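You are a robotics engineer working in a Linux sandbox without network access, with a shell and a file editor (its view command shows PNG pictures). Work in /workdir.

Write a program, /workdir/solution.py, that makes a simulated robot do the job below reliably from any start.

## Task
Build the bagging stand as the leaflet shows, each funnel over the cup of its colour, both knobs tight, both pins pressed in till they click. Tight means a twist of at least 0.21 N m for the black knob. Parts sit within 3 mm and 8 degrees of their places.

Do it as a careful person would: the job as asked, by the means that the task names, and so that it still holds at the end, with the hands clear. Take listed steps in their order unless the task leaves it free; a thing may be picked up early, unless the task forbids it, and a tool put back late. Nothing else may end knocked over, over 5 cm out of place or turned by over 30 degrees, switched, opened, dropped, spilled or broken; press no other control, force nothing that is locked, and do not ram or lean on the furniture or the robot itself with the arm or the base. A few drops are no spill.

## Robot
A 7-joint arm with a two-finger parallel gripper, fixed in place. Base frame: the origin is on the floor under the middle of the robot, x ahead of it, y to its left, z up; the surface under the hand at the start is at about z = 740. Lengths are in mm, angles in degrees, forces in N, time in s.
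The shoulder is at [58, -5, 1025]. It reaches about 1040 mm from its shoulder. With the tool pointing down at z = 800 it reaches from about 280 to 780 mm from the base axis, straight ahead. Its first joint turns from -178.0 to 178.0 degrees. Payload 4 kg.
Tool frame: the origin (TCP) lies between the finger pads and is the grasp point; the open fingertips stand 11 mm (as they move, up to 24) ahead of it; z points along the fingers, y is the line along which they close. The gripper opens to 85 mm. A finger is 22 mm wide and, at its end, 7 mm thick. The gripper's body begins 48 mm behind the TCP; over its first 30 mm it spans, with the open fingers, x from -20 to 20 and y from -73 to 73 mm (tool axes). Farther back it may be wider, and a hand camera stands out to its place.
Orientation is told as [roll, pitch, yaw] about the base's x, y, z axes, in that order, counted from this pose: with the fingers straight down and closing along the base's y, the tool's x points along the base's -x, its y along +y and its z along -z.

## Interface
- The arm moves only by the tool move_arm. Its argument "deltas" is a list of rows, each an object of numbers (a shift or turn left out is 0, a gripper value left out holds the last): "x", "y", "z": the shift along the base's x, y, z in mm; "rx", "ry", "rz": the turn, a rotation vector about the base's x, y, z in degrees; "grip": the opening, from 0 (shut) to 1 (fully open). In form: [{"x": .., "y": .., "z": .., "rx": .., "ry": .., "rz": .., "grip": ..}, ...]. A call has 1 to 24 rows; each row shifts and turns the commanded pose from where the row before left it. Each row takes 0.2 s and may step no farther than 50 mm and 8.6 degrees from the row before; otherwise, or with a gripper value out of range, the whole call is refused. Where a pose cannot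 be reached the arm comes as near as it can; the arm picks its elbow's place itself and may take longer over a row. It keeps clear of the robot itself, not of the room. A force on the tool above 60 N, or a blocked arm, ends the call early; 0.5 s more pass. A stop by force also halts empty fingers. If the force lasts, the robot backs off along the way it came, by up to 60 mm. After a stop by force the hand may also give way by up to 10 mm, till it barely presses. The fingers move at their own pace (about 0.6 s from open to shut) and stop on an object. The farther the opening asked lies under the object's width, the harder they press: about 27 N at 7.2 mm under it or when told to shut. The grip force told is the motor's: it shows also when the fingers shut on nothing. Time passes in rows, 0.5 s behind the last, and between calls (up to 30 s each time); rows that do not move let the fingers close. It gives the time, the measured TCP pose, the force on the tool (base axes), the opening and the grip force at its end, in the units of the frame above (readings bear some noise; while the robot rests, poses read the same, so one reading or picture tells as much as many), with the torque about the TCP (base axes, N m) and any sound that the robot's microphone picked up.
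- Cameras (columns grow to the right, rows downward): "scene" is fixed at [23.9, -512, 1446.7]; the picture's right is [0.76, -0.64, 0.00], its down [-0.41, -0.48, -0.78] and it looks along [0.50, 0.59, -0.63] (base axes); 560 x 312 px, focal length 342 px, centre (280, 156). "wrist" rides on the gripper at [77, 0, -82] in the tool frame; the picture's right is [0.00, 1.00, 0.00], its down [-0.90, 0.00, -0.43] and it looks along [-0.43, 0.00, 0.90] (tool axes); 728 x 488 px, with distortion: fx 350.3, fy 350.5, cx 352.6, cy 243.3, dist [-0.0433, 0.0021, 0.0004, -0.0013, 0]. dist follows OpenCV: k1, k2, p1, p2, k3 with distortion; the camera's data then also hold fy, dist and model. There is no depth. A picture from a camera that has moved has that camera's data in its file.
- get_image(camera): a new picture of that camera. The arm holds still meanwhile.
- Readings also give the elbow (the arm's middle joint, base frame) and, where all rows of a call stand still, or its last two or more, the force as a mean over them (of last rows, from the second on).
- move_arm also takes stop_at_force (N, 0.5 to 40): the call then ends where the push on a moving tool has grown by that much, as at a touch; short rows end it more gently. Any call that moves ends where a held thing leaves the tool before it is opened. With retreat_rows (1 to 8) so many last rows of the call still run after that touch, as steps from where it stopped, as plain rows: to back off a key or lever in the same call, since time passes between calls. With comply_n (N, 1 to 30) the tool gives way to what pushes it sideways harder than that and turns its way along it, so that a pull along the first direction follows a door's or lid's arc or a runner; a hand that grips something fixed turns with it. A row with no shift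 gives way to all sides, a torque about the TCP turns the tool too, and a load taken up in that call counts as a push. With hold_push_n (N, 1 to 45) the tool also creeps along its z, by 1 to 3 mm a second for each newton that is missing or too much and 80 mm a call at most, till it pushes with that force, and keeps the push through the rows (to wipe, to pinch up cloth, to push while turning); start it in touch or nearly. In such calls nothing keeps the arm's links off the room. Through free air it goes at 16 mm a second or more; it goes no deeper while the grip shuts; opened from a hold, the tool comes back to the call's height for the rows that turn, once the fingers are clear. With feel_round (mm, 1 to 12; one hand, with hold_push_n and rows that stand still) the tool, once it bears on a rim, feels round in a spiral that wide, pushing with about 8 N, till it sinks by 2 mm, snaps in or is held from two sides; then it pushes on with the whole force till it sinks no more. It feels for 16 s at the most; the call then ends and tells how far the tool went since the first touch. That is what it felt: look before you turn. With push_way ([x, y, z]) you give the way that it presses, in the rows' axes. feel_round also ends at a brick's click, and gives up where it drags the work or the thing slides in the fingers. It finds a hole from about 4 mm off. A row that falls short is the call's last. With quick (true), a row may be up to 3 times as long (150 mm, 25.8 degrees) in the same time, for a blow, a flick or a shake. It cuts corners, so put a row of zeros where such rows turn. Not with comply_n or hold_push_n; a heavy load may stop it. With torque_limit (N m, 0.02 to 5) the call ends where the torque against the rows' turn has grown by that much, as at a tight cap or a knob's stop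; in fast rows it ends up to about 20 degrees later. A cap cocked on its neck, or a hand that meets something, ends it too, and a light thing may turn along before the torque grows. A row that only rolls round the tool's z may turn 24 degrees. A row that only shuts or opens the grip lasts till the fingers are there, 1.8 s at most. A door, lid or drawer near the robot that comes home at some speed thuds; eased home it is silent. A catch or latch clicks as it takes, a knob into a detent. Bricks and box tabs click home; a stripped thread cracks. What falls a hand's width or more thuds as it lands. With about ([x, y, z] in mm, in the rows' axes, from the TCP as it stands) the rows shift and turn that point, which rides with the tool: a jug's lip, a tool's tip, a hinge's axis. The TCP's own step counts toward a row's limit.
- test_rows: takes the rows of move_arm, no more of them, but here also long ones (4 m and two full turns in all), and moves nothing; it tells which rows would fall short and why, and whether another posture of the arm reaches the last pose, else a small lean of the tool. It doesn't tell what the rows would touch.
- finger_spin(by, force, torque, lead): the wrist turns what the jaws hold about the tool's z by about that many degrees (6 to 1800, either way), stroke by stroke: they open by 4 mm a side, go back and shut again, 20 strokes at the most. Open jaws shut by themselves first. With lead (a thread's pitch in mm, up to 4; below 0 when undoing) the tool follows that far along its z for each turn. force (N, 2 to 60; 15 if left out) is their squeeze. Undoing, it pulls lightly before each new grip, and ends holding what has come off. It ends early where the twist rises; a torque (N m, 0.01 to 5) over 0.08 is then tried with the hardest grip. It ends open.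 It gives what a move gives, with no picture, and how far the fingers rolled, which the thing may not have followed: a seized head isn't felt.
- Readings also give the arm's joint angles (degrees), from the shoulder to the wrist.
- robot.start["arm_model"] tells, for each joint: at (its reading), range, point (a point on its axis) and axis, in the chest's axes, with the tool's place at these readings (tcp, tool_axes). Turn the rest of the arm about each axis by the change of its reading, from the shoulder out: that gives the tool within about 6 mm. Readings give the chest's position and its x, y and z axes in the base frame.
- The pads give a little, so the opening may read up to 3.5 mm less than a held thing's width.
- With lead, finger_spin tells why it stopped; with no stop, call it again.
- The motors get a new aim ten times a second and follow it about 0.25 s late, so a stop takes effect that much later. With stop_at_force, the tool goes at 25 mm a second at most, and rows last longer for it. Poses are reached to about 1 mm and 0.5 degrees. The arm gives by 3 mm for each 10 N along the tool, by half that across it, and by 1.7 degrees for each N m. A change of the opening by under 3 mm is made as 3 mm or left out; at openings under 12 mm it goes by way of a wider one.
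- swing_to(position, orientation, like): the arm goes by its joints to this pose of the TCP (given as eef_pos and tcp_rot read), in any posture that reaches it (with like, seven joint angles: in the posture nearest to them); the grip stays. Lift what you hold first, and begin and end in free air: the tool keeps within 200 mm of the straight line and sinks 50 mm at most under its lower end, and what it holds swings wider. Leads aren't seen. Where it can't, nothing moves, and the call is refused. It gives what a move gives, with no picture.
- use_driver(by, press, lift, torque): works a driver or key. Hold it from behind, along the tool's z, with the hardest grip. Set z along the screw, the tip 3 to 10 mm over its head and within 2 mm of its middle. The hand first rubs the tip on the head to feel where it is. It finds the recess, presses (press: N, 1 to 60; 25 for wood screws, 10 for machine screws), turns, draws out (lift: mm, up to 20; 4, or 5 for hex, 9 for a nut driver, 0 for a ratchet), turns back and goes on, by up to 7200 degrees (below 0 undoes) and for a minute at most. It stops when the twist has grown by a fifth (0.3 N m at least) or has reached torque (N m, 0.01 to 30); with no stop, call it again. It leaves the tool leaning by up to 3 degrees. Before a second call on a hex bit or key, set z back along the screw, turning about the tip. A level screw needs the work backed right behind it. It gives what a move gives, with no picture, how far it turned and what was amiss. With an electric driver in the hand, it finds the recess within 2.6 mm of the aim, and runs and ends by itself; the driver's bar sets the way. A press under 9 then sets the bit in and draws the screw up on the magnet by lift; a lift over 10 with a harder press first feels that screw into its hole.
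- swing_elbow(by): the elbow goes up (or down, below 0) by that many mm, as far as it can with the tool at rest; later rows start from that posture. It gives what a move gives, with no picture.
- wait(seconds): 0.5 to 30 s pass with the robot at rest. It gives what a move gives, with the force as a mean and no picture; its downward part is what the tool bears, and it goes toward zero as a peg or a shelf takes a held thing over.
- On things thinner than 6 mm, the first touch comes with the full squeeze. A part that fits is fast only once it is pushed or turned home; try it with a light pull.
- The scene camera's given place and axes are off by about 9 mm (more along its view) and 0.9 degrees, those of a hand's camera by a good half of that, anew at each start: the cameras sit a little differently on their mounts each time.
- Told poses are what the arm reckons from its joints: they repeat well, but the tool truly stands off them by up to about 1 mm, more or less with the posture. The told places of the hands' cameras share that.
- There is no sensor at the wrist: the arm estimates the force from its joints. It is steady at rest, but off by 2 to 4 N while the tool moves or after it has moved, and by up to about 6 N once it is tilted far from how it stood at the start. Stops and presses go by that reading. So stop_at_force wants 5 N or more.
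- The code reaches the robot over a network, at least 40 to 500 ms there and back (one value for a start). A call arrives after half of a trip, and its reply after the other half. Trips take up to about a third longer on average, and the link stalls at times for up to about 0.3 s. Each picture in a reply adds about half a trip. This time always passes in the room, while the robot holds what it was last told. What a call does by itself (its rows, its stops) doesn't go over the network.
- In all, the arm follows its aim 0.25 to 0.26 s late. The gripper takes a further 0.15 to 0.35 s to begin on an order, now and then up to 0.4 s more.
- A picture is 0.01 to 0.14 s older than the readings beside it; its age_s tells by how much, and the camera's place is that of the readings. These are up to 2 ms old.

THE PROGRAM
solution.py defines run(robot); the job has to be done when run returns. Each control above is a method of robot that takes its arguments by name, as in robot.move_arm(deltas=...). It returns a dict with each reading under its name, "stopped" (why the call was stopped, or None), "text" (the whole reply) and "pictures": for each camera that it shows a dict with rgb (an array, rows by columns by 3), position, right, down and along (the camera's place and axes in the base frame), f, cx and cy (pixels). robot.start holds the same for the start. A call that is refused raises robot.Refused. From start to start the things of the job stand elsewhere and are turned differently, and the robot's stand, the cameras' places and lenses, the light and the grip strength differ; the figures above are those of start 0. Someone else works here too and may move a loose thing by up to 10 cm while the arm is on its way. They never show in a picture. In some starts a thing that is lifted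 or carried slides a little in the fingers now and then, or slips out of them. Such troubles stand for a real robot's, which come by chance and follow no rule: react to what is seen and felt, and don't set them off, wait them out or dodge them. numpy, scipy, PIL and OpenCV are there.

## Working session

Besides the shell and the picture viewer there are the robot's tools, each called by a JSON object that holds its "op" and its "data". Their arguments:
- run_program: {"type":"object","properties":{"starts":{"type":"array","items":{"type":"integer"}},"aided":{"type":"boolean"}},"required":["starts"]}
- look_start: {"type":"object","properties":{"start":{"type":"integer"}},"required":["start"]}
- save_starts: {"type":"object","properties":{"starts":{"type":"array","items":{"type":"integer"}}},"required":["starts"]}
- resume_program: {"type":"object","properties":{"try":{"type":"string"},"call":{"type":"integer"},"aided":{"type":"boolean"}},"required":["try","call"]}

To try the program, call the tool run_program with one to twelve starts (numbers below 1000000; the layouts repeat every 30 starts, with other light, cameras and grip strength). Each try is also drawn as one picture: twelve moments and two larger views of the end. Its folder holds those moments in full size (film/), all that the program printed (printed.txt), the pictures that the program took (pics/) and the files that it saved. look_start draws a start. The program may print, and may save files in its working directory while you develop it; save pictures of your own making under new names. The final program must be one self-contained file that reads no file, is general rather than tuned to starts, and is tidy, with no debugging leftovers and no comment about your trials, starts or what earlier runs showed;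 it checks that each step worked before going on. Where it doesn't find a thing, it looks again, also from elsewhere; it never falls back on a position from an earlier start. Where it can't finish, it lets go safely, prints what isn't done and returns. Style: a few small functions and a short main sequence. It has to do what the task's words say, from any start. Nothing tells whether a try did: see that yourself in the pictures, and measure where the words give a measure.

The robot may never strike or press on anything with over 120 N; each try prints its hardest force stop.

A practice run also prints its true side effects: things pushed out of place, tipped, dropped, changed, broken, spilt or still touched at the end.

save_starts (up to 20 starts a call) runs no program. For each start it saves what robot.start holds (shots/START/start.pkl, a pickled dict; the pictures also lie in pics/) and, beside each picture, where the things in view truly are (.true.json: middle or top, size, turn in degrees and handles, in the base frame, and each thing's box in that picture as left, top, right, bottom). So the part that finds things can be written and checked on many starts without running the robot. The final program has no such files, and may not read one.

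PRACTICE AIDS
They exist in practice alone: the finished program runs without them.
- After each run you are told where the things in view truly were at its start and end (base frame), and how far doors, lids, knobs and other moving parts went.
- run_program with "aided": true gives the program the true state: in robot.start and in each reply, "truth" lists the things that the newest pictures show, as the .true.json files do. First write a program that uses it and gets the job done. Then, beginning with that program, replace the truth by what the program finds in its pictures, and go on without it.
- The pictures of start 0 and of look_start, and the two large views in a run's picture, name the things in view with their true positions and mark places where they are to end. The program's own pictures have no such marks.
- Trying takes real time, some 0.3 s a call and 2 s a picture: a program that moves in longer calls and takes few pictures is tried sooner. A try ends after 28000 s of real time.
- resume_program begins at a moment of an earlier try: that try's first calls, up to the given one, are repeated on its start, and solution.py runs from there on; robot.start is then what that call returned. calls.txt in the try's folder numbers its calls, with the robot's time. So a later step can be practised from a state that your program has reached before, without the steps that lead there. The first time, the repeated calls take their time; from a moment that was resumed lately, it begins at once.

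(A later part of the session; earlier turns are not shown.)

```bash
cd /workdir && cat dev/src/30_fit.py dev/src/40_find.py
```

```text
# ---------------------------------------------------------------- fitting shapes to pictures

class View:
    """A picture of the hand camera, with the pose of the hand that took it."""

    def __init__(self, picture, tool, width, mount, correction):
        self.picture, self.rgb, self.tool, self.mount = picture, picture["rgb"], tool, mount
        self.smooth = cv2.GaussianBlur(self.rgb.astype(np.float32), (0, 0), 0.6)
        self.lens = picture.get("dist", np.zeros(5))
        self.hand = [part.moved(self.tool) for part in hand(round(width)) if part.place[2] > -65]
        self.correct(correction)

    def correct(self, correction):
        """Takes in how the camera differs from its data: shift, turn, focal length (per cent) and centre."""
        picture = self.picture
        self.camera = self.tool @ self.mount @ nudge(correction[:6])
        self.focal = np.array([picture["f"], picture.get("fy", picture["f"])]) * (1 + correction[6] / 100)
        self.centre = np.array([picture["cx"], picture["cy"]]) + correction[7:]

    @property
    def eye(self):
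        return self.camera[:3, 3]

    def project(self, points):
        """The pixels of points of the base frame; those out of the lens's field go far off."""
        seen = (points - self.eye) @ self.camera[:3, :3]
        depth = np.maximum(seen[..., 2], 1)
        x, y = np.clip(seen[..., 0] / depth, -1.7, 1.7), np.clip(seen[..., 1] / depth, -1.7, 1.7)
        k1, k2, p1, p2 = self.lens[:4]
        r2 = x * x + y * y
        gain = 1 + k1 * r2 + k2 * r2 * r2 + 2 * (p1 * y + p2 * x)
        return np.stack([x * gain + p2 * r2, y * gain + p1 * r2], -1) * self.focal + self.centre

    def frames(self, pixels, margin=3):
        return ((pixels > margin) & (pixels < np.array(self.rgb.shape[1::-1]) - 1 - margin)).all(-1)


def camera_pose(picture):
    axes = np.c_[picture["right"], picture["down"], picture["along"]]
    return pose(picture["position"], Rotation.from_matrix(axes).as_matrix())


def sample(image, pixels):
    return cv2.remap(image, pixels.astype(np.float32), None, cv2.INTER_LINEAR)


def visible_edges(view, things, others):
    """The edge points of the things that nothing hides, with their tangents."""
    edges = np.vstack([apply_to_edges(thing.pose, thing.shape.edges(thing.local(view.eye))) for thing in things])
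    edges = edges[view.frames(view.project(edges[:, :3]))]
    if len(edges):
        sights = unit(edges[:, :3] - view.eye)
        for thing in [*things, *others, *view.hand]:
            way, size = thing.place - view.eye, norm(thing.shape.half)
            if len(edges) and (sights @ way).max() ** 2 > way @ way - size ** 2:
                shown = ~thing.hides(edges[:, :3], view.eye)
                edges, sights = edges[shown], sights[shown]
    return edges


def match_edges(view, edges, reach):
    """For each edge point: the way across the edge, the pixels to the picture's edge, and its clarity."""
    pixels = view.project(edges[:, :3])
    along = unit(view.project(edges[:, :3] + 0.05 * edges[:, 3:]) - pixels)
    across = along[:, ::-1] * [-1, 1]
    steps = np.arange(-reach - 1, reach + 1.1, 0.5)
    lines = pixels[:, None] + steps[:, None] * across[:, None]
    colours = sum(sample(view.smooth, lines + side * along[:, None]) for side in (-1, 0, 1)) / 3
    slope = norm(colours[:, 2:] - colours[:, :-2], axis=2)
    before, peak, after = slope[:, :-2], slope[:, 1:-1], slope[:, 2:]
    contrast = peak / (colours[:, 2:-2].mean(2) + 40)
    merit = ((peak >= before) & (peak > after)) * np.sqrt(contrast) * np.exp(-(steps[2:-2] / reach) ** 2)
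    best = np.arange(len(edges)), merit.argmax(1)
    offset = steps[2:-2][best[1]] + 0.25 * (before - after)[best] / np.minimum((before + after - 2 * peak)[best], -1e-6)
    clarity = np.clip((contrast[best] - 0.02) / 0.05, 0, 1) * (merit[best] > 0)
    return across, np.clip(offset, -reach - 1, reach + 1), clarity


def twist_rows(points, gradients, frame):
    """How much small shifts and turns of a frame move its points along the gradients."""
    points, gradients = (points - frame[:3, 3]) @ frame[:3, :3], gradients @ frame[:3, :3]
    return np.c_[gradients, np.radians(np.cross(points, gradients))]


def edge_equations(view, edges, reach, frame):
    """Rows for a move of the frame (six) and a correction of the camera (nine), then the offset to meet and its weight."""
    across, offset, clarity = match_edges(view, edges, reach)
    seen = (edges[:, :3] - view.eye) @ view.camera[:3, :3]
    sideways = across * view.focal / seen[:, 2:]
    outward = (sideways * seen[:, :2]).sum(1)
    gradients = np.c_[sideways, -outward / seen[:, 2]] @ view.camera[:3, :3].T
    return np.c_[twist_rows(edges[:, :3], gradients, frame), -twist_rows(edges[:, :3], gradients, view.camera),
                 outward / 100, across, offset, clarity]


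def robust_step(rows, offsets, clarity, reach, spread, strayed):
    """Least squares that heeds no outliers, with a pull back to where the fit began."""
    pull, step = 0.5 / np.square(spread), np.zeros(len(spread))
    for _ in range(4):
        weighted = rows.T * clarity / (1 + ((offsets - rows @ step) / (0.3 * reach)) ** 2)
        step = np.linalg.solve(weighted @ rows + np.diag(pull), weighted @ offsets - pull * strayed)
    return step


def fit(views, things, frame, spread, reaches, others=()):
    """Moves the frame that carries the things till their edges meet the pictures'. Gives it and a score (0 to 1)."""
    strayed, score = np.zeros(6), 0.0
    for reach in reaches:
        placed = [thing.moved(frame) for thing in things]
        seen = [(view, visible_edges(view, placed, others)) for view in views]
        rows = [edge_equations(view, edges, reach, frame) for view, edges in seen if len(edges)]
        if sum(map(len, rows)) < 8:
            return frame, 0.0
        rows = np.vstack(rows)
        step = robust_step(rows[:, :6], rows[:, -2], rows[:, -1], reach, spread, strayed)
        frame, strayed = frame @ nudge(step), strayed + step
        score = np.mean(rows[:, -1] * np.exp(-0.5 * (rows[:, -2] - rows[:, :6] @ step) ** 2 / 0.7 ** 2))
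    return frame, score


def refit(thing, views, others, spread=(5, 5, 5, 15, 15, 15), reaches=(5, 4, 3, 2, 2)):
    found, score = fit(views, [replace(thing, pose=np.eye(4))], thing.pose, spread, reaches, others)
    return replace(thing, pose=found, score=score)


def shift_by_fingers(views):
    """The camera's shift that lays the open fingers' edges on the mean of the views, where all else is blurred."""
    view, mean = views[0], np.mean([view.smooth.mean(2) for view in views], 0)
    strength = cv2.GaussianBlur(np.sqrt(np.hypot(*np.gradient(np.log(mean + 20)))), (0, 0), 1)
    steps = np.arange(-15, 15.1, 0.5)
    shifts = np.stack(np.meshgrid(steps, steps, 2 * steps[::2]), -1).reshape(len(steps), -1, 3)
    points = apply(view.tool, FINGER_EDGES[::3, :3])
    scores = [sample(strength, view.project(points - (row @ view.camera[:3, :3].T)[:, None])).sum(1) for row in shifts]
    return shifts.reshape(-1, 3)[np.argmax(scores)]


def calibrate(views, board):
    """Fits the board's pose and the camera's correction together, on the board's edges and the fingers'."""
    spread = [30, 30, 1.5, 0.001, 0.001, 5] + [5, 5, 5, 0.5, 0.5, 0.5, 1, 3, 3]
    strayed = np.r_[np.zeros(6), shift_by_fingers(views), np.zeros(6)]
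    for reach in (14, 10, 8, 6, 4, 3, 2, 2, 2):
        rows, placed = [], [thing.moved(board) for thing in LANDMARKS]
        for view in views:
            view.correct(strayed[6:])
            edges, fingers = visible_edges(view, placed, []), apply_to_edges(view.tool, FINGER_EDGES)
            rows += [edge_equations(view, edges, reach, board)] if len(edges) else []
            rows += [edge_equations(view, fingers, 3, board) * (np.arange(17) >= 6)]
        rows = np.vstack(rows)
        step = robust_step(rows[:, :-2], rows[:, -2], rows[:, -1], reach, spread, strayed)
        board, strayed = board @ nudge(step[:6]), strayed + step
    sc = rows[:, -1] * np.exp(-rows[:, -2] ** 2); log("cal scores", sc[rows[:, 0] != 0].mean(), sc[rows[:, 0] == 0].mean())  # dbg
    return board, strayed[6:]


# ---------------------------------------------------------------- finding things

def neutral_colours(view):
    """The picture as hue, saturation and brightness, with its grey surfaces made neutral and 1 bright."""
    pixels = view.smooth[::4, ::4].reshape(-1, 3)
    grey = pixels[(pixels.min(1) > 0.68 * pixels.max(1)) & (pixels.min(1) > 80)]
    return cv2.cvtColor(view.smooth / np.median(np.r_[grey, [[160] * 3]], 0).astype(np.float32), cv2.COLOR_RGB2HSV)


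def disc(radius, inner=0):
    radii = np.hypot(*np.mgrid[-int(radius):int(radius) + 1, -int(radius):int(radius) + 1])
    return ((radii >= inner) & (radii <= radius)).astype(np.uint8)


def washer_mask(saturation, brightness, scale):
    """A white washer may look like the table; what marks it is a dark spot in a pale ring (scale: pixels per mm)."""
    shade, face = cv2.GaussianBlur(np.log(brightness + 0.1), (0, 0), scale), disc(8.2 * scale, 6.8 * scale)
    around = cv2.erode(shade, face)
    spots = (around - shade) * (around > -0.75) * (cv2.filter2D(saturation, -1, face / face.sum()) < 0.22)
    middles = (spots == cv2.dilate(spots, disc(16 * scale))) * np.clip((spots - 0.04) / 0.12, 0, 1)
    return cv2.dilate(middles, disc(11 * scale))


@lru_cache(maxsize=24)
def colour_masks(view):
    hue, saturation, brightness = np.moveaxis(neutral_colours(view), 2, 0)

    def tinted(middle, spread, least):
        return (abs(wrap(hue - middle)) < spread) & (saturation > least)

    fingers = np.zeros(hue.shape, np.uint8)
    for part in view.hand:
        cv2.fillConvexPoly(fingers, cv2.convexHull(view.project(part.corners).astype(np.int32)), 1)
    masks = dict(red=tinted(-4, 19, 0.48), yellow=tinted(50, 14, 0.48), blue=tinted(228, 24, 0.28),
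                 green=tinted(138, 40, 0.2), wood=tinted(28, 12, 0.17), glare=view.smooth.min(2) > 250,
                 black=np.clip((0.62 - brightness) / 0.2, 0, 1) * (saturation < 0.35),
                 white=washer_mask(saturation, brightness, view.focal[0] / (view.eye[2] - TABLE_Z - BOARD_TOP)))
    free = 1 - cv2.dilate(fingers, np.ones((11, 11)))
    return {colour: (mask * free).astype(np.float32) for colour, mask in dict(masks, free=1).items()}


def colour_at(view, colour, points):
    """Whether the picture shows the colour at these points of the base frame."""
    pixels = view.project(points).astype(np.float32)
    flat = np.pad(pixels.reshape(-1, 2), ((0, -(pixels.size // 2) % 1024), (0, 0))).reshape(-1, 1024, 2)
    return sample(colour_masks(view)[colour], flat).ravel()[:pixels.size // 2].reshape(pixels.shape[:-1])


def find_board(views):
    """Matches the outline of the board's bare wood with the views. Gives its pose and how well it matches."""
    cell = 5
    x, y = np.meshgrid(np.arange(-300, 1200, cell), np.arange(-800, 1000, cell))
    ground = np.stack([x, y, np.full(x.shape, TABLE_Z + BOARD_TOP)], -1)
    votes = sum(2 * colour_at(view, "wood", ground) - colour_at(view, "free", ground) for view in views)
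    around = np.stack([*np.meshgrid(*[np.arange(-450, 451, cell)] * 2), np.full((181, 181), 15)], -1)
    best = (0, None)
    for yaw in range(0, 360, 3):
        points = around @ turn(yaw * Z)
        outside = BOARD.distance(points - 10 * Z)
        wood = (outside < 0) & (BASE.distance(points) > 0)
        pattern = (2.0 * wood - (outside < 35)).astype(np.float32)
        match = cv2.filter2D(np.clip(votes, -1, 1), -1, pattern, borderType=cv2.BORDER_CONSTANT) / abs(pattern).sum()
        if match.max() > best[0]:
            best = (match.max(), pose(ground.reshape(-1, 3)[match.argmax()] - BOARD_TOP * Z, turn(yaw * Z)))
    return best[1], best[0]


def slide_search(views, thing, frame, ranges, others=()):
    """Slides the frame that carries a thing over x, y and yaw ranges, to where its edges show best."""
    shifts = np.array([(x, y, 0) for x in ranges[0] for y in ranges[1]], float)
    scores = np.zeros((len(ranges[2]), len(shifts)))
    for view in views:
        edges = thing.shape.edges(thing.moved(frame).local(view.eye))
        edges = edges[np.linspace(0, len(edges) - 1, 150).astype(int)]
        dx, dy = [cv2.Sobel(view.smooth, -1, *order, scale=1 / 8) for order in ((1, 0), (0, 1))]
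        slant = np.dstack([(dx * dx - dy * dy).sum(2), 2 * (dx * dy).sum(2)]) * colour_masks(view)["free"][..., None]
        slant = cv2.GaussianBlur(slant / (norm(slant, axis=2, keepdims=True) + 20), (0, 0), 2)
        for row, yaw in zip(scores, ranges[2]):
            placed = frame @ pose(rotation=turn(yaw * Z)) @ thing.pose
            points = apply(placed, edges[:, :3])
            along = unit(view.project(apply(placed, edges[:, :3] + edges[:, 3:])) - view.project(points))
            wanted = np.c_[along[:, 1] ** 2 - along[:, 0] ** 2, -2 * along[:, 0] * along[:, 1]]
            row += (sample(slant, view.project(points + (shifts @ frame[:3, :3].T)[:, None])) * wanted).sum((1, 2))
    yaw, shift = np.unravel_index(scores.argmax(), scores.shape)
    start = frame @ pose(shifts[shift], turn(ranges[2][yaw] * Z))
    return fit(views, [thing], start, (8, 8, 1, 0.1, 0.1, 4), (6, 4, 3, 2, 2), others)


def find_leaflet(views, board):
    ranges = np.arange(-120, 121, 4), np.arange(-50, 51, 3), np.arange(-12, 12.1, 1)
    return slide_search(views, LEAFLET, board @ pose((0, 215, 0)), ranges)


def read_colour_order(views, leaflet):
    """The funnels' colours from left to right in the leaflet's picture from above."""
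    def shown(order):
        return sum(colour_at(view, colour, apply(leaflet, spot)).sum()
                   for view in views for colour, spot in zip(order, FUNNELS_ON_LEAFLET))
    return max(itertools.permutations(("blue", "yellow", "red")), key=shown)


@lru_cache(maxsize=None)
def attitudes(shape):
    """The ways in which a part may be turned as it lies about."""
    if isinstance(shape, Block):
        return [turn(yaw * Z) @ turn(pitch * Y) @ turn(roll * X)
                for yaw in range(0, 180, 12) for pitch in (0, -18, 18) for roll in (0, -25, 25, 90)]
    if shape is WASHER:
        return [np.eye(3)] + [turn(yaw * Z) @ turn(42 * Y) for yaw in range(0, 360, 45)]
    tilts = (0, 18, 36, 54, 72, 90) + (() if shape in (TUBE, PIN) else (110, 135, 180))
    return [turn(yaw * Z) @ turn(tilt * Y) for tilt in tilts
            for yaw in np.linspace(0, 360, 1 + int(23 * np.sin(np.radians(tilt))), endpoint=False)]


def masking(colour):
    """What may show in place of this colour where a thing of it is."""
    return {"red", "yellow", "blue", "green", "glare" if colour == "yellow" else colour} - {colour}


class Space:
    """A grid of points in the board's frame; tells how well each agrees with a colour in the views."""
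    CELL = 3

    def __init__(self, views, board, low, high, blockers):
        self.views, self.board, self.blockers = views, board, blockers
        axes = [np.arange(a, b, self.CELL, dtype=np.float32) for a, b in zip(low, high)]
        self.points = apply(board, np.stack(np.meshgrid(*axes, indexing="ij"), -1))
        self.pixels = [view.project(self.points.reshape(len(axes[0]), -1, 3)).astype(np.float32) for view in views]

    @lru_cache(maxsize=1)
    def agreement(self, colour):
        hits = sum(sample(colour_masks(view)[colour], pixels) for view, pixels in zip(self.views, self.pixels))
        hits = hits.reshape(self.points.shape[:3])
        likely = hits > 1
        points, seen = self.points[likely], 0.3
        for view in self.views if len(points) else ():
            hidden = np.any([thing.hides(points, view.eye) for thing in self.blockers], 0)
            hit = colour_at(view, colour, points)
            others = sum(colour_at(view, other, points) for other in masking(colour))
            hits[likely] -= hit * hidden
            seen = seen + np.maximum(colour_at(view, "free", points) - 0.7 * others, hit) * ~hidden
        hits[likely] /= seen
        return hits * likely

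    def spots(self, shape, colour, known):
        """The cells where the middle of such a part may be: in that colour, near a support, and on no other part."""
        core = ndimage.uniform_filter(self.agreement(colour), max(3, int(1.2 * shape.half.min() / self.CELL) | 1))
        cells = np.argwhere(core > 0.4)
        points = self.points[tuple(cells.T)]
        gaps = np.array([thing.distance(points) for thing in known])
        free = (gaps > 0.5 * shape.half.min()).all(0)
        free &= gaps[[thing.name != "leaflet" for thing in known]].min(0) < shape.half.max() + 6
        for thing in known:
            level = abs(thing.local(points * (1, 1, 0) + thing.place * Z))
            free &= (level > thing.shape.half + 0.7 * shape.half.min()).any(1) | (thing.colour != colour)
        return cells[free][np.argsort(-core[tuple(cells[free].T)])[:5000]]

    def guesses(self, shape, colour, known):
        """For each spot of that colour, the poses that keep most of the shape inside it."""
        cells = self.spots(shape, colour, known)
        skin = shape.rims[np.linspace(0, len(shape.rims) - 1, 70).astype(int), :3]
        skin = np.r_[skin * (1 - 1.5 / shape.half), skin[::3] * (0.8, 0.8, 0.3)]
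        padded, turns = np.pad(self.agreement(colour), 16), attitudes(shape)
        strides = np.array(padded.strides) // padded.itemsize
        cover = np.array([padded.ravel()[((cells + 16) @ strides)[:, None]
                                         + np.round(skin @ way.T / self.CELL).astype(int) @ strides].mean(1)
                          for way in turns])
        while cover.size and cover.max() > 0.3:
            apart = norm((cells - cells[cover.max(0).argmax()])[:, :2], axis=1) * self.CELL
            near = apart < 4 + 0.7 * shape.half.max()
            local, cells_near = cover[:, near], cells[near]
            ranked = sorted({0, *np.argsort(-local.max(1))[:8]})
            yield [pose(self.points[tuple(cells_near[local[k].argmax()])], self.board[:3, :3] @ turns[k]) for k in ranked]
            cover, cells = cover[:, ~near], cells[~near]


def colour_share(thing, views, others):
    """How much of a thing shows in its colour."""
    points, hits, seen = apply(thing.pose, thing.shape.rims[:, :3] * (1 - 1.5 / thing.shape.half)), 0, 10
    for view in views:
        shown = ~np.any([other.hides(points, view.eye) for other in others], 0)
        masked = sum(colour_at(view, other, points) for other in masking(thing.colour))
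        hit = colour_at(view, thing.colour, points)
        hits += hit @ shown
        seen += np.maximum(colour_at(view, "free", points) - 0.7 * masked, hit) @ (0.4 + 0.6 * shown)
    return hits / seen


def gap_under(thing, others):
    return min(other.distance(apply(thing.pose, thing.shape.rims[:, :3])).min() for other in others)


def evidence(thing, views, others):
    """How much of the pictures a fitted thing explains: edges that show count for it, the others against it."""
    likely = 0.8 if thing.pose[2, 2] < -0.5 else 1
    return likely * (thing.score - 0.25) * sum(len(visible_edges(view, [thing], others)) for view in views)


def best_fit(part, guesses, views, others):
    """Fits the part from each guess, then tries the best one end for end, higher and lower."""
    def best_of(starts, reaches):
        tries = [refit(replace(part, pose=start), views, others, reaches=reaches) for start in starts]
        return max(tries, key=lambda thing: evidence(thing, views, others))

    best = best_of(guesses, (5, 4, 3))
    lifts = 0, 5, -5, -np.clip(gap_under(best, others), -12, 12)
    return best_of([pose(lift * Z) @ best.pose @ pose(rotation=turn(flip * X)) for lift in lifts for flip in (0, 180)],
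                   (4, 3, 2, 2))


def find_part(space, part, known):
    """The best match for a part among the spots of its colour that no known thing takes up, or None."""
    found = []
    for guesses in itertools.islice(space.guesses(part.shape, part.colour, known), 10):
        spot = guesses[0][:3, 3]
        views = [view for view in space.views if colour_at(view, "free", spot[None])[0] > 0.5]
        others = [thing for thing in known if thing.distance(spot) < 120]
        best = best_fit(part, guesses, views, others)
        resting = np.exp(-(max(abs(gap_under(best, others)) - 4, 0) / 6) ** 2)
        found.append(replace(best, score=best.score * resting * colour_share(best, views, others)))
        if found[-1].score > 0.62:
            break
    return max(found, key=lambda thing: thing.score, default=None)
```

```bash
cd /workdir && cat dev/src/50_arm.py dev/src/60_plan.py
```

```text
# ---------------------------------------------------------------- the arm

SHOULDER, UPPER_ARM, FOREARM, WRIST_TO_TCP = np.array([60, 0, 1025.0]), 420.8, 314.4, 309.5
JOINT_AXES, JOINT_LIMITS = [Z, Y, -Z, Y, -Z, Y, -Z], np.array([175, 126, 175, 145, 175, 117, 175])
NEAREST, FARTHEST = 255, 722


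class Trouble(Exception):
    """A step that did not work out."""


def tool_at(joints):
    frame = pose(SHOULDER)
    for axis, angle, length in zip(JOINT_AXES, joints, (0, UPPER_ARM, 0, FOREARM, 0, WRIST_TO_TCP, 0)):
        frame = frame @ pose(rotation=turn(axis * angle)) @ pose(length * Z)
    return frame @ pose(rotation=turn(180 * Z))


def wrist_of(tool):
    return tool[:3, 3] - WRIST_TO_TCP * tool[:3, 2] - SHOULDER


def posture(tool):
    """The most comfortable joint angles for a tool pose, and how uncomfortable they are (inf: out of reach)."""
    wrist = wrist_of(tool)
    if not NEAREST - 1 < norm(wrist) < FARTHEST + 1:
        return None, np.inf
    q4 = np.arccos((wrist @ wrist - UPPER_ARM ** 2 - FOREARM ** 2) / (2 * UPPER_ARM * FOREARM))
    q3 = np.radians(np.arange(-70, 71, 7))
    ahead, aside = FOREARM * np.sin(q4) * np.array([np.cos(q3), -np.sin(q3)])
    out = np.sqrt(np.maximum(wrist[:2] @ wrist[:2] - aside ** 2, 1))
    q2 = np.arctan2(out, wrist[2]) - np.arctan2(ahead, UPPER_ARM + FOREARM * np.cos(q4))
    q1 = np.arctan2(wrist[1], wrist[0]) - np.arctan2(aside, out)
    forearm = Rotation.from_euler("ZYZ", np.c_[q1, q2, -q3]).as_matrix() @ turn(np.degrees(q4) * Y)
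    rest = forearm.transpose(0, 2, 1) @ tool[:3, :3] @ turn(180 * Z)
    joints = np.degrees(np.c_[q1, q2, q3, np.full(len(q3), q4), -np.arctan2(rest[:, 1, 2], rest[:, 0, 2]),
                              np.arccos(np.clip(rest[:, 2, 2], -1, 1)), -np.arctan2(rest[:, 2, 1], -rest[:, 2, 0])])
    joints = np.r_[joints, wrap(joints * (1, 1, 1, 1, 1, -1, 1) + (0, 0, 0, 0, 180, 0, 180))]
    room = JOINT_LIMITS - abs(joints)
    costs = (((joints[:, 2] / 45) ** 2 + (joints[:, 4] / 70) ** 2 + (joints[:, 6] / 130) ** 2) / 2
             + (np.maximum(25 - room, 0) ** 2).sum(1) / 400 + max(norm(wrist) - 690, 0) / 30)
    costs[(room.min(1) < 3) | np.tile(out < 50, 2)] = np.inf
    return joints[costs.argmin()], costs.min()


def within_reach(tool):
    """The pose, shifted towards or away from the robot as far as needed to be reached."""
    wrist = wrist_of(tool)
    out = np.sqrt(max(np.clip(norm(wrist), NEAREST, FARTHEST) ** 2 - wrist[2] ** 2, 0))
    return pose(unit(wrist * (1, 1, 0)) * (out - norm(wrist[:2]))) @ tool


def between(start, goal):
    """Poses along the straight way to the goal; the hand's camera never swings round by the robot's side."""
    def split(tool):
        lean = turn_onto(-Z, tool[:3, 2])
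        bearing, facing = [np.degrees(np.arctan2(way[1], way[0])) for way in (tool[:3, 3], lean.T @ tool[:3, 0])]
        return np.r_[tool[:3, 3], turn_of(lean), bearing + wrap(facing - bearing)]

    a, b = split(start), split(goal)
    b[6] = a[6] + wrap(b[6] - a[6]) if abs(wrap(b[6] - a[6])) < 25 else b[6]
    count = int(max(norm((b - a)[:3]) / 40, (norm((b - a)[3:6]) + abs(b - a)[6]) / 8)) + 1
    return [pose(v[:3], turn(v[3:6]) @ turn((v[6] + 180) * Z) @ TOOL_DOWN) for v in np.linspace(a, b, count + 1)[1:]]


def difference(a, b):
    """How far apart two poses are, in mm and in degrees."""
    return norm(a[:3, 3] - b[:3, 3]), norm(turn_of(a[:3, :3] @ b[:3, :3].T))


class Arm:
    """The robot's controls in terms of tool poses."""

    def __init__(self, robot):
        self.robot, self.correction, self.held = robot, np.zeros(9), None
        self.read(robot.start)
        self.aim = self.tool
        self.mount = inv(self.tool) @ camera_pose(robot.start["pictures"]["wrist"])

    def read(self, reply):
        self.tool = pose(reply["eef_pos"], Rotation.from_euler("xyz", reply["tcp_rot"], True).as_matrix() @ TOOL_DOWN)
        self.width, self.joints = reply["grip_width"], np.array(reply["joint angles"])
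        self.force, self.stopped, self.text = np.array(reply["wrist_force"]), reply.get("stopped"), reply.get("text", "")
        self.calls = getattr(self, "calls", -1) + 1; self.reply = reply  # dbg
        log(f"#{self.calls}", self.tool[:3, 3].round(1), self.joints.round(), self.force, self.width, f"t={reply['time_s']:.0f}/{time.time() - T0:.0f}", (self.stopped or "")[:60], reply.get("sound", ""))  # dbg

    def command(self, control, **arguments):
        try:
            self.read(getattr(self.robot, control)(**arguments))
        except self.robot.Refused as refusal:
            raise Trouble(f"{control} was refused: {refusal}") from None
        self.aim = self.tool

    def follow(self, poses, width=None, **options):
        """Moves through the poses, a row each. Tells whether nothing stopped it."""
        for first in range(0, len(poses), 24):
            chain = [self.aim, *poses[first:first + 24]]
            steps = [np.r_[b[:3, 3] - a[:3, 3], turn_of(b[:3, :3] @ a[:3, :3].T)] for a, b in zip(chain, chain[1:])]
            rows = [dict(zip(("x", "y", "z", "rx", "ry", "rz"), step.tolist())) for step in steps]
            grip = {} if width is None else {"grip": float(np.clip(width / 85, 0, 1))}
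            self.command("move_arm", deltas=[{**row, **grip} for row in rows], **options)
            if self.stopped or max(difference(self.tool, chain[-1])) > 6:
                return False
            self.aim = chain[-1]
        return True

    def go(self, goal, **options):
        return self.follow(between(self.aim, goal), **options)

    def trim(self, goal):
        """Moves to the goal in free air, and once more if the measured pose falls short of it."""
        self.go(goal)
        shift, angle = difference(self.tool, goal)
        if 1.2 < shift < 10 or 0.5 < angle < 5:
            self.aim = self.tool
            self.go(goal)

    def roll_to(self, goal):
        """Goes to a nearby pose that differs mostly by a roll, in the long rows that rolling allows."""
        way = between(self.aim, goal)
        rolls = [turn_of(b[:3, :3] @ a[:3, :3].T)[2] for a, b in zip([self.aim, *way], way)]
        steps = np.linspace(-sum(rolls), 0, 2 + int(abs(sum(rolls)) / 24))
        self.go(goal @ pose(rotation=turn(-steps[0] * Z)))
        self.follow([goal @ pose(rotation=turn(-step * Z)) for step in steps[1:]])

    def grip(self, width):
        self.follow([self.aim], width)

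    def swing(self, goal):
        angles = Rotation.from_matrix(goal[:3, :3] @ TOOL_DOWN).as_euler("xyz", True)
        self.command("swing_to", position=goal[:3, 3].tolist(), orientation=angles.tolist(),
                     like=posture(goal)[0].tolist())

    def contorted(self):
        """Whether the joints have drifted far from the comfortable posture for the pose."""
        joints, _ = posture(self.tool)
        return joints is not None and abs(self.joints - joints).max() > 50

    def look(self):
        reply = self.robot.get_image(camera="wrist")
        self.calls += 1; self.truth = reply.get("truth"); log(f"#{self.calls} look"); SHOTS[self.calls] = self.tool, self.width  # dbg
        return View(reply["pictures"]["wrist"], self.tool, self.width, self.mount, self.correction)

    def looking(self, eye, target, top):
        """The tool pose that puts the camera at the eye, facing the target, with the picture's top that way."""
        along = unit(target - eye)
        right = unit(np.cross(along, top))
        return within_reach(pose(eye, np.c_[right, np.cross(along, right), along]) @ inv(self.mount))


# ---------------------------------------------------------------- keeping clear

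def skin_of(thing, spacing):
    """Points all over the outside of a thing."""
    half = thing.shape.half
    if isinstance(thing.shape, Block):
        grid = np.array(list(itertools.product(*[np.linspace(-h, h, 2 + int(2 * h / spacing)) for h in half])))
        return apply(thing.pose, grid[np.isclose(abs(grid), half).any(1)])
    corners = thing.shape.section
    outline = np.vstack([np.linspace(a, b, 1 + int(norm(b - a) / spacing), endpoint=False)
                         for a, b in zip(corners, np.roll(corners, -1, 0))])
    return apply(thing.pose, np.vstack([ring(r, z, 6 + int(6.3 * r / spacing))[:, :3] for r, z in outline if r > 0]))


@lru_cache(maxsize=None)
def hand_skin(width):
    """Points on the hand, each with the berth it needs: little at the fingertips, more farther back."""
    points = np.vstack([skin_of(part, 5 if part.place[2] > -20 else 9 if part.place[2] > -110 else 15)
                        for part in hand(width)])
    return np.c_[points, np.interp(fingertip(width) - points[:, 2], (0, 15, 110, 250), (0.7, 1.5, 4, 12))]


def room_for(tool, skin, obstacles, enough=30):
    """The least room to spare between the skin's points, carried by the tool, and the obstacles."""
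    points, room = apply(tool, skin[:, :3]), enough
    low, high = points.min(0) - enough, points.max(0) + enough
    for thing in obstacles:
        least, most = thing.bounds
        if (least < high).all() and (most > low).all():
            near = ((points > least - room - 12) & (points < most + room + 12)).all(1)
            room = np.min(thing.distance(points[near]) - skin[near, 3], initial=room)
            if room < 0:
                break
    return room


def clear_way(start, goal, skin, obstacles):
    """The lowest way up, across and down that keeps a good berth."""
    rooms = [min(room_for(end, skin, obstacles), 15) for end in (start, goal)]
    for height in (0, *(max(start[2, 3], goal[2, 3]) + np.arange(0, 300, 25))):
        over_start, over_goal = [pose(max(height - end[2, 3], 0) * Z) @ end for end in (start, goal)]
        legs = [between(start, over_start), between(over_start, over_goal), between(over_goal, goal)]
        legs = [[within_reach(tool) for tool in leg] for leg in legs]
        needed = min(rooms[0], 3) - 1, 14, min(rooms[1], 3) - 1
        if all(room_for(tool, skin, obstacles) >= least for leg, least in zip(legs, needed) for tool in leg):
            way = [start, *legs[0], *legs[1], *legs[2]]
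            return [tool for a, b in zip(way, way[1:]) if max(difference(a, b)) > 1e-3
                    for tool in (between(a, b) if difference(a, b)[0] > 48 else [b])]
    raise Trouble("no clear way")


def straighten(arm, goal, skin, obstacles):
    """Swings, high over the table, into the comfortable posture for the goal."""
    def aloft(tool, height):
        radius = np.hypot(*tool[:2, 3])
        return within_reach(pose([*tool[:2, 3] * np.clip(radius, 420, 560) / radius, height], tool[:3, :3]))

    for height in TABLE_Z + np.arange(280, 500, 50):
        start, end = aloft(arm.tool, height), aloft(goal, height)
        joints = [posture(tool)[0] for tool in (start, end)]
        sweep = np.linspace(arm.joints + joints[0] - posture(within_reach(arm.tool))[0], joints[1], 15)
        if min(room_for(tool_at(angles), skin, obstacles, 60) for angles in sweep) >= 60:
            break
    arm.follow(clear_way(arm.aim, start, skin, obstacles))
    arm.swing(end)


def travel(arm, goal, obstacles, width=None):
    """Takes the hand, and what it holds, to the goal without touching anything."""
    skin = hand_skin(round(max(arm.width, width or 0)))
    if arm.held:
        skin = np.r_[skin, np.pad(skin_of(arm.held, 8), ((0, 0), (0, 1)))]
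    for attempt in range(3):
        if attempt or arm.contorted():
            straighten(arm, goal, skin, obstacles)
        if arm.follow(clear_way(arm.aim, goal, skin, obstacles), width):
            return
        if arm.stopped:
            raise Trouble(f"stopped on the way: {arm.stopped}")
    raise Trouble("could not reach a pose")


# ---------------------------------------------------------------- planning grasps

@dataclass(frozen=True, eq=False)
class Kind:
    """How a kind of part is handled. It is held across its own y axis."""
    width: float            # between the pads
    entry: float            # how far above its seat it begins to engage
    holds: tuple            # (x, z, spin): where the pads take it, best first
    depths: tuple           # how far the fingertips reach past that point, best first
    lean: float             # the most that the hand may lean when it sets the part in
    reversible: bool = False
    lying: float = 90       # its tilt when it lies on its side


KINDS = {CUP: Kind(41, 12, ((0, 14, 0), (0, 4, 0)), (12, 6), 25),
         TUBE: Kind(18, ROD_TOP - BASE_TOP, ((0, 22, 0), (0, 8, 0)), (14, 7, 3, 0), 25, True),
         BRIDGE: Kind(48, ROD_TOP - BASE_TOP - 70, ((0, 0, 0),), (9, 2.5), 15, True),
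         WASHER: Kind(22, ROD_TOP - BASE_TOP - 78, ((0, 0, 0),), (2.8, 1, -1), 15, True),
         KNOB: Kind(29, 8, ((0, 3, 0),), (7, 4, 1), 0),
         FUNNEL: Kind(56, 20, ((0, 23, 0),), (12, 6), 25, lying=71),
         PIN: Kind(6, 13, ((0, 16, 0), (0, 4, 0)), (10, 2), 15),
         PAD: Kind(56, 40, tuple((x, 0, spin) for x in (0, -20, 20, 36) for spin in (0, 180)), (4, 2), 35),
         KEEPER: Kind(18, 29, ((0, 0, 0),), (4.5, 2.5, 0.5), 25, True)}
RELEASE = 9
LEANS = (0, 12, -12, 24, -24, 35, -35, 45, -45, 55, -55, 70, -70, 90, -90)


@lru_cache(maxsize=None)
def symmetries(shape):
    """The turns that leave a part as it is."""
    spins = range(0, 360, 15) if isinstance(shape, Lathe) else (0,) if shape is PAD else (0, 180)
    flips = (0, 180) if KINDS[shape].reversible else (0,)
    return [pose(rotation=turn(flip * X) @ turn(spin * Z)) for flip in flips for spin in spins]


@lru_cache(maxsize=None)
def grasps(shape):
    """(cost, lean, tool pose in the part's frame), cheapest first."""
    kind, found = KINDS[shape], []
    for (i, (x, z, spin)), (j, depth), lean in itertools.product(enumerate(kind.holds), enumerate(kind.depths), LEANS):
        tool = pose((x, 0, z), turn(spin * Z) @ turn(lean * Y) @ TOOL_DOWN) @ pose((depth - fingertip(kind.width)) * Z)
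        found.append((0.3 * (i // 2 if shape is PAD else i) + 0.6 * j + abs(lean) / 20, lean, tool))
    return sorted(found, key=lambda grasp: grasp[0])


def hidden_share(part, tool, obstacles):
    """How much of a part the obstacles hide from the hand camera."""
    points, eye = part.corners[::1 + len(part.corners) // 16], apply(tool, CAMERA_AT)
    near = [thing for thing in obstacles if thing.bounds[1][2] > part.place[2] and thing.distance(part.place) < 100]
    return np.mean(np.any([np.zeros(len(points), bool)] + [thing.hides(points, eye) for thing in near], 0))


def best_tool(tools, widths, ways, obstacles, part):
    """Of these poses of the hand round a part, the most comfortable one with room for the fingers and the ways out."""
    best = (np.inf, None)
    rated = [(posture(tool)[1] + (np.degrees(np.arccos(np.clip(-tool[2, 2], -1, 1))) / 50) ** 2, tool, thing)
             for tool, thing in zip(tools, part) if tool[2, 2] < -0.4]
    for cost, tool, thing in sorted(rated, key=lambda option: option[0]):
        if cost >= best[0]:
            break
        shut, opened = [hand_skin(round(width)) for width in widths]
        checks = [(tool, shut, obstacles)] + [(way(tool), opened, [*obstacles, thing]) for way in ways]
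        if all(room_for(*check, 3) >= 0 and np.isfinite(posture(check[0])[1]) for check in checks):
            body = opened[opened[:, 2] < -15]
            cost += max(0, 12 - min(room_for(way(tool), body, obstacles, 12) for way in ways)) / 6
            fingers = opened[opened[:, 2] >= -15]
            tall = [other for other in obstacles if other.bounds[1][2] > apply(tool, fingers[:, :3])[:, 2].min()]
            cost += max(0, 5 - room_for(tool, fingers, tall, 5)) / 5
            cost += 3 * hidden_share(thing, ways[-1](tool), obstacles)
            best = min(best, (cost, tool), key=lambda option: option[0])
    return best


def raised(height):
    return lambda tool: pose(height * Z) @ tool


def drawn_back(distance):
    return lambda tool: tool @ pose(-distance * Z)


@dataclass
class Plan:
    pick: np.ndarray        # the tool's pose on the part
    opening: float          # of the fingers on the way there
    place: np.ndarray       # the tool's pose with the part at its goal
    goal: np.ndarray        # the part's pose there, turned as the hand brings it
    cost: float


def plan_move(part, goals, obstacles, most_lean, entry):
    """The best way to take a part and set it at one of the goals, or None."""
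    kind, best = KINDS[part.shape], None
    ways_in = [raised(20)] + [drawn_back(d) for d in (0, 15, 45)]
    ways_out = [raised(h) for h in (entry + 25, *np.linspace(0, entry + 10, 2 + int(entry / 15)))]
    turns = symmetries(part.shape)
    for (cost, lean, grasp), gap in itertools.product(grasps(part.shape), (16, 8)):
        cost += (16 - gap) / 8
        if abs(lean) > most_lean or (best and cost >= best.cost):
            continue
        pick_cost, pick = best_tool([part.pose @ way @ grasp for way in turns], (kind.width, kind.width + gap),
                                    ways_in, obstacles, itertools.repeat(part))
        if pick is None:
            continue
        ends = [replace(part, pose=goal @ way) for goal in goals for way in turns if way[2, 2] > 0]
        place_cost, place = best_tool([end.pose @ grasp for end in ends], (kind.width, kind.width + RELEASE),
                                      ways_out, obstacles, ends)
        if place is not None and (best is None or cost + pick_cost + place_cost < best.cost):
            best = Plan(pick, kind.width + gap, place, place @ inv(grasp), cost + pick_cost + place_cost)
    return best


def free_spots(part, tilt, bench, obstacles):
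    """Poses on roomy level spots where the part can be left with that tilt."""
    found = []
    for support, x, y in itertools.product((BOARD, BASE), range(-340, 341, 20), range(-130, 131, 20)):
        top, radius = support.bounds[1][2], norm(part.shape.half[::2] if tilt else part.shape.half[:2])
        foot = ring(radius + 8, top - 1, 16)[:, :3] + (x, y, 0)
        if (support.distance(foot) < 0).all():
            above = apply(bench.board, [(x, y, top + 12), (x, y, top + 60), (x, y, top + 110)])
            room = min(thing.distance(above).min() for thing in obstacles if thing.bounds[1][2] > above[0, 2] - 10.5)
            comfort = min(room - radius, 70) - abs(np.hypot(*above[0, :2]) - 540) / 8
            found += [(comfort, np.array([x, y, top]))] if room > radius + 18 else []
    spots = []
    for _, spot in sorted(found, key=lambda option: -option[0]):
        spots += [spot] if all(norm(spot - other) > 55 for other in spots) else []
    lying = [turn(yaw * Z) @ turn(tilt * Y) for yaw in (range(0, 360, 45) if tilt else (0, 90))]
    return [bench.board @ pose(spot - (part.shape.hull @ way.T)[:, 2].min() * Z, way) for spot in spots[:4] for way in lying]


def plan_part(part, seat, bench):
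    """A plan that sets the part on its seat or, failing that, leaves it where it is easier to take. Tells which."""
    kind, obstacles = KINDS[part.shape], bench.obstacles(part)
    direct = plan_move(part, [seat], obstacles, kind.lean, kind.entry)
    if direct:
        return direct, True
    for tilt in (0, kind.lying):
        plan = plan_move(part, free_spots(part, tilt, bench, obstacles), obstacles, 90, 0)
        if plan:
            return plan, False
    raise Trouble(f"found no way to take the {part.name}")
```

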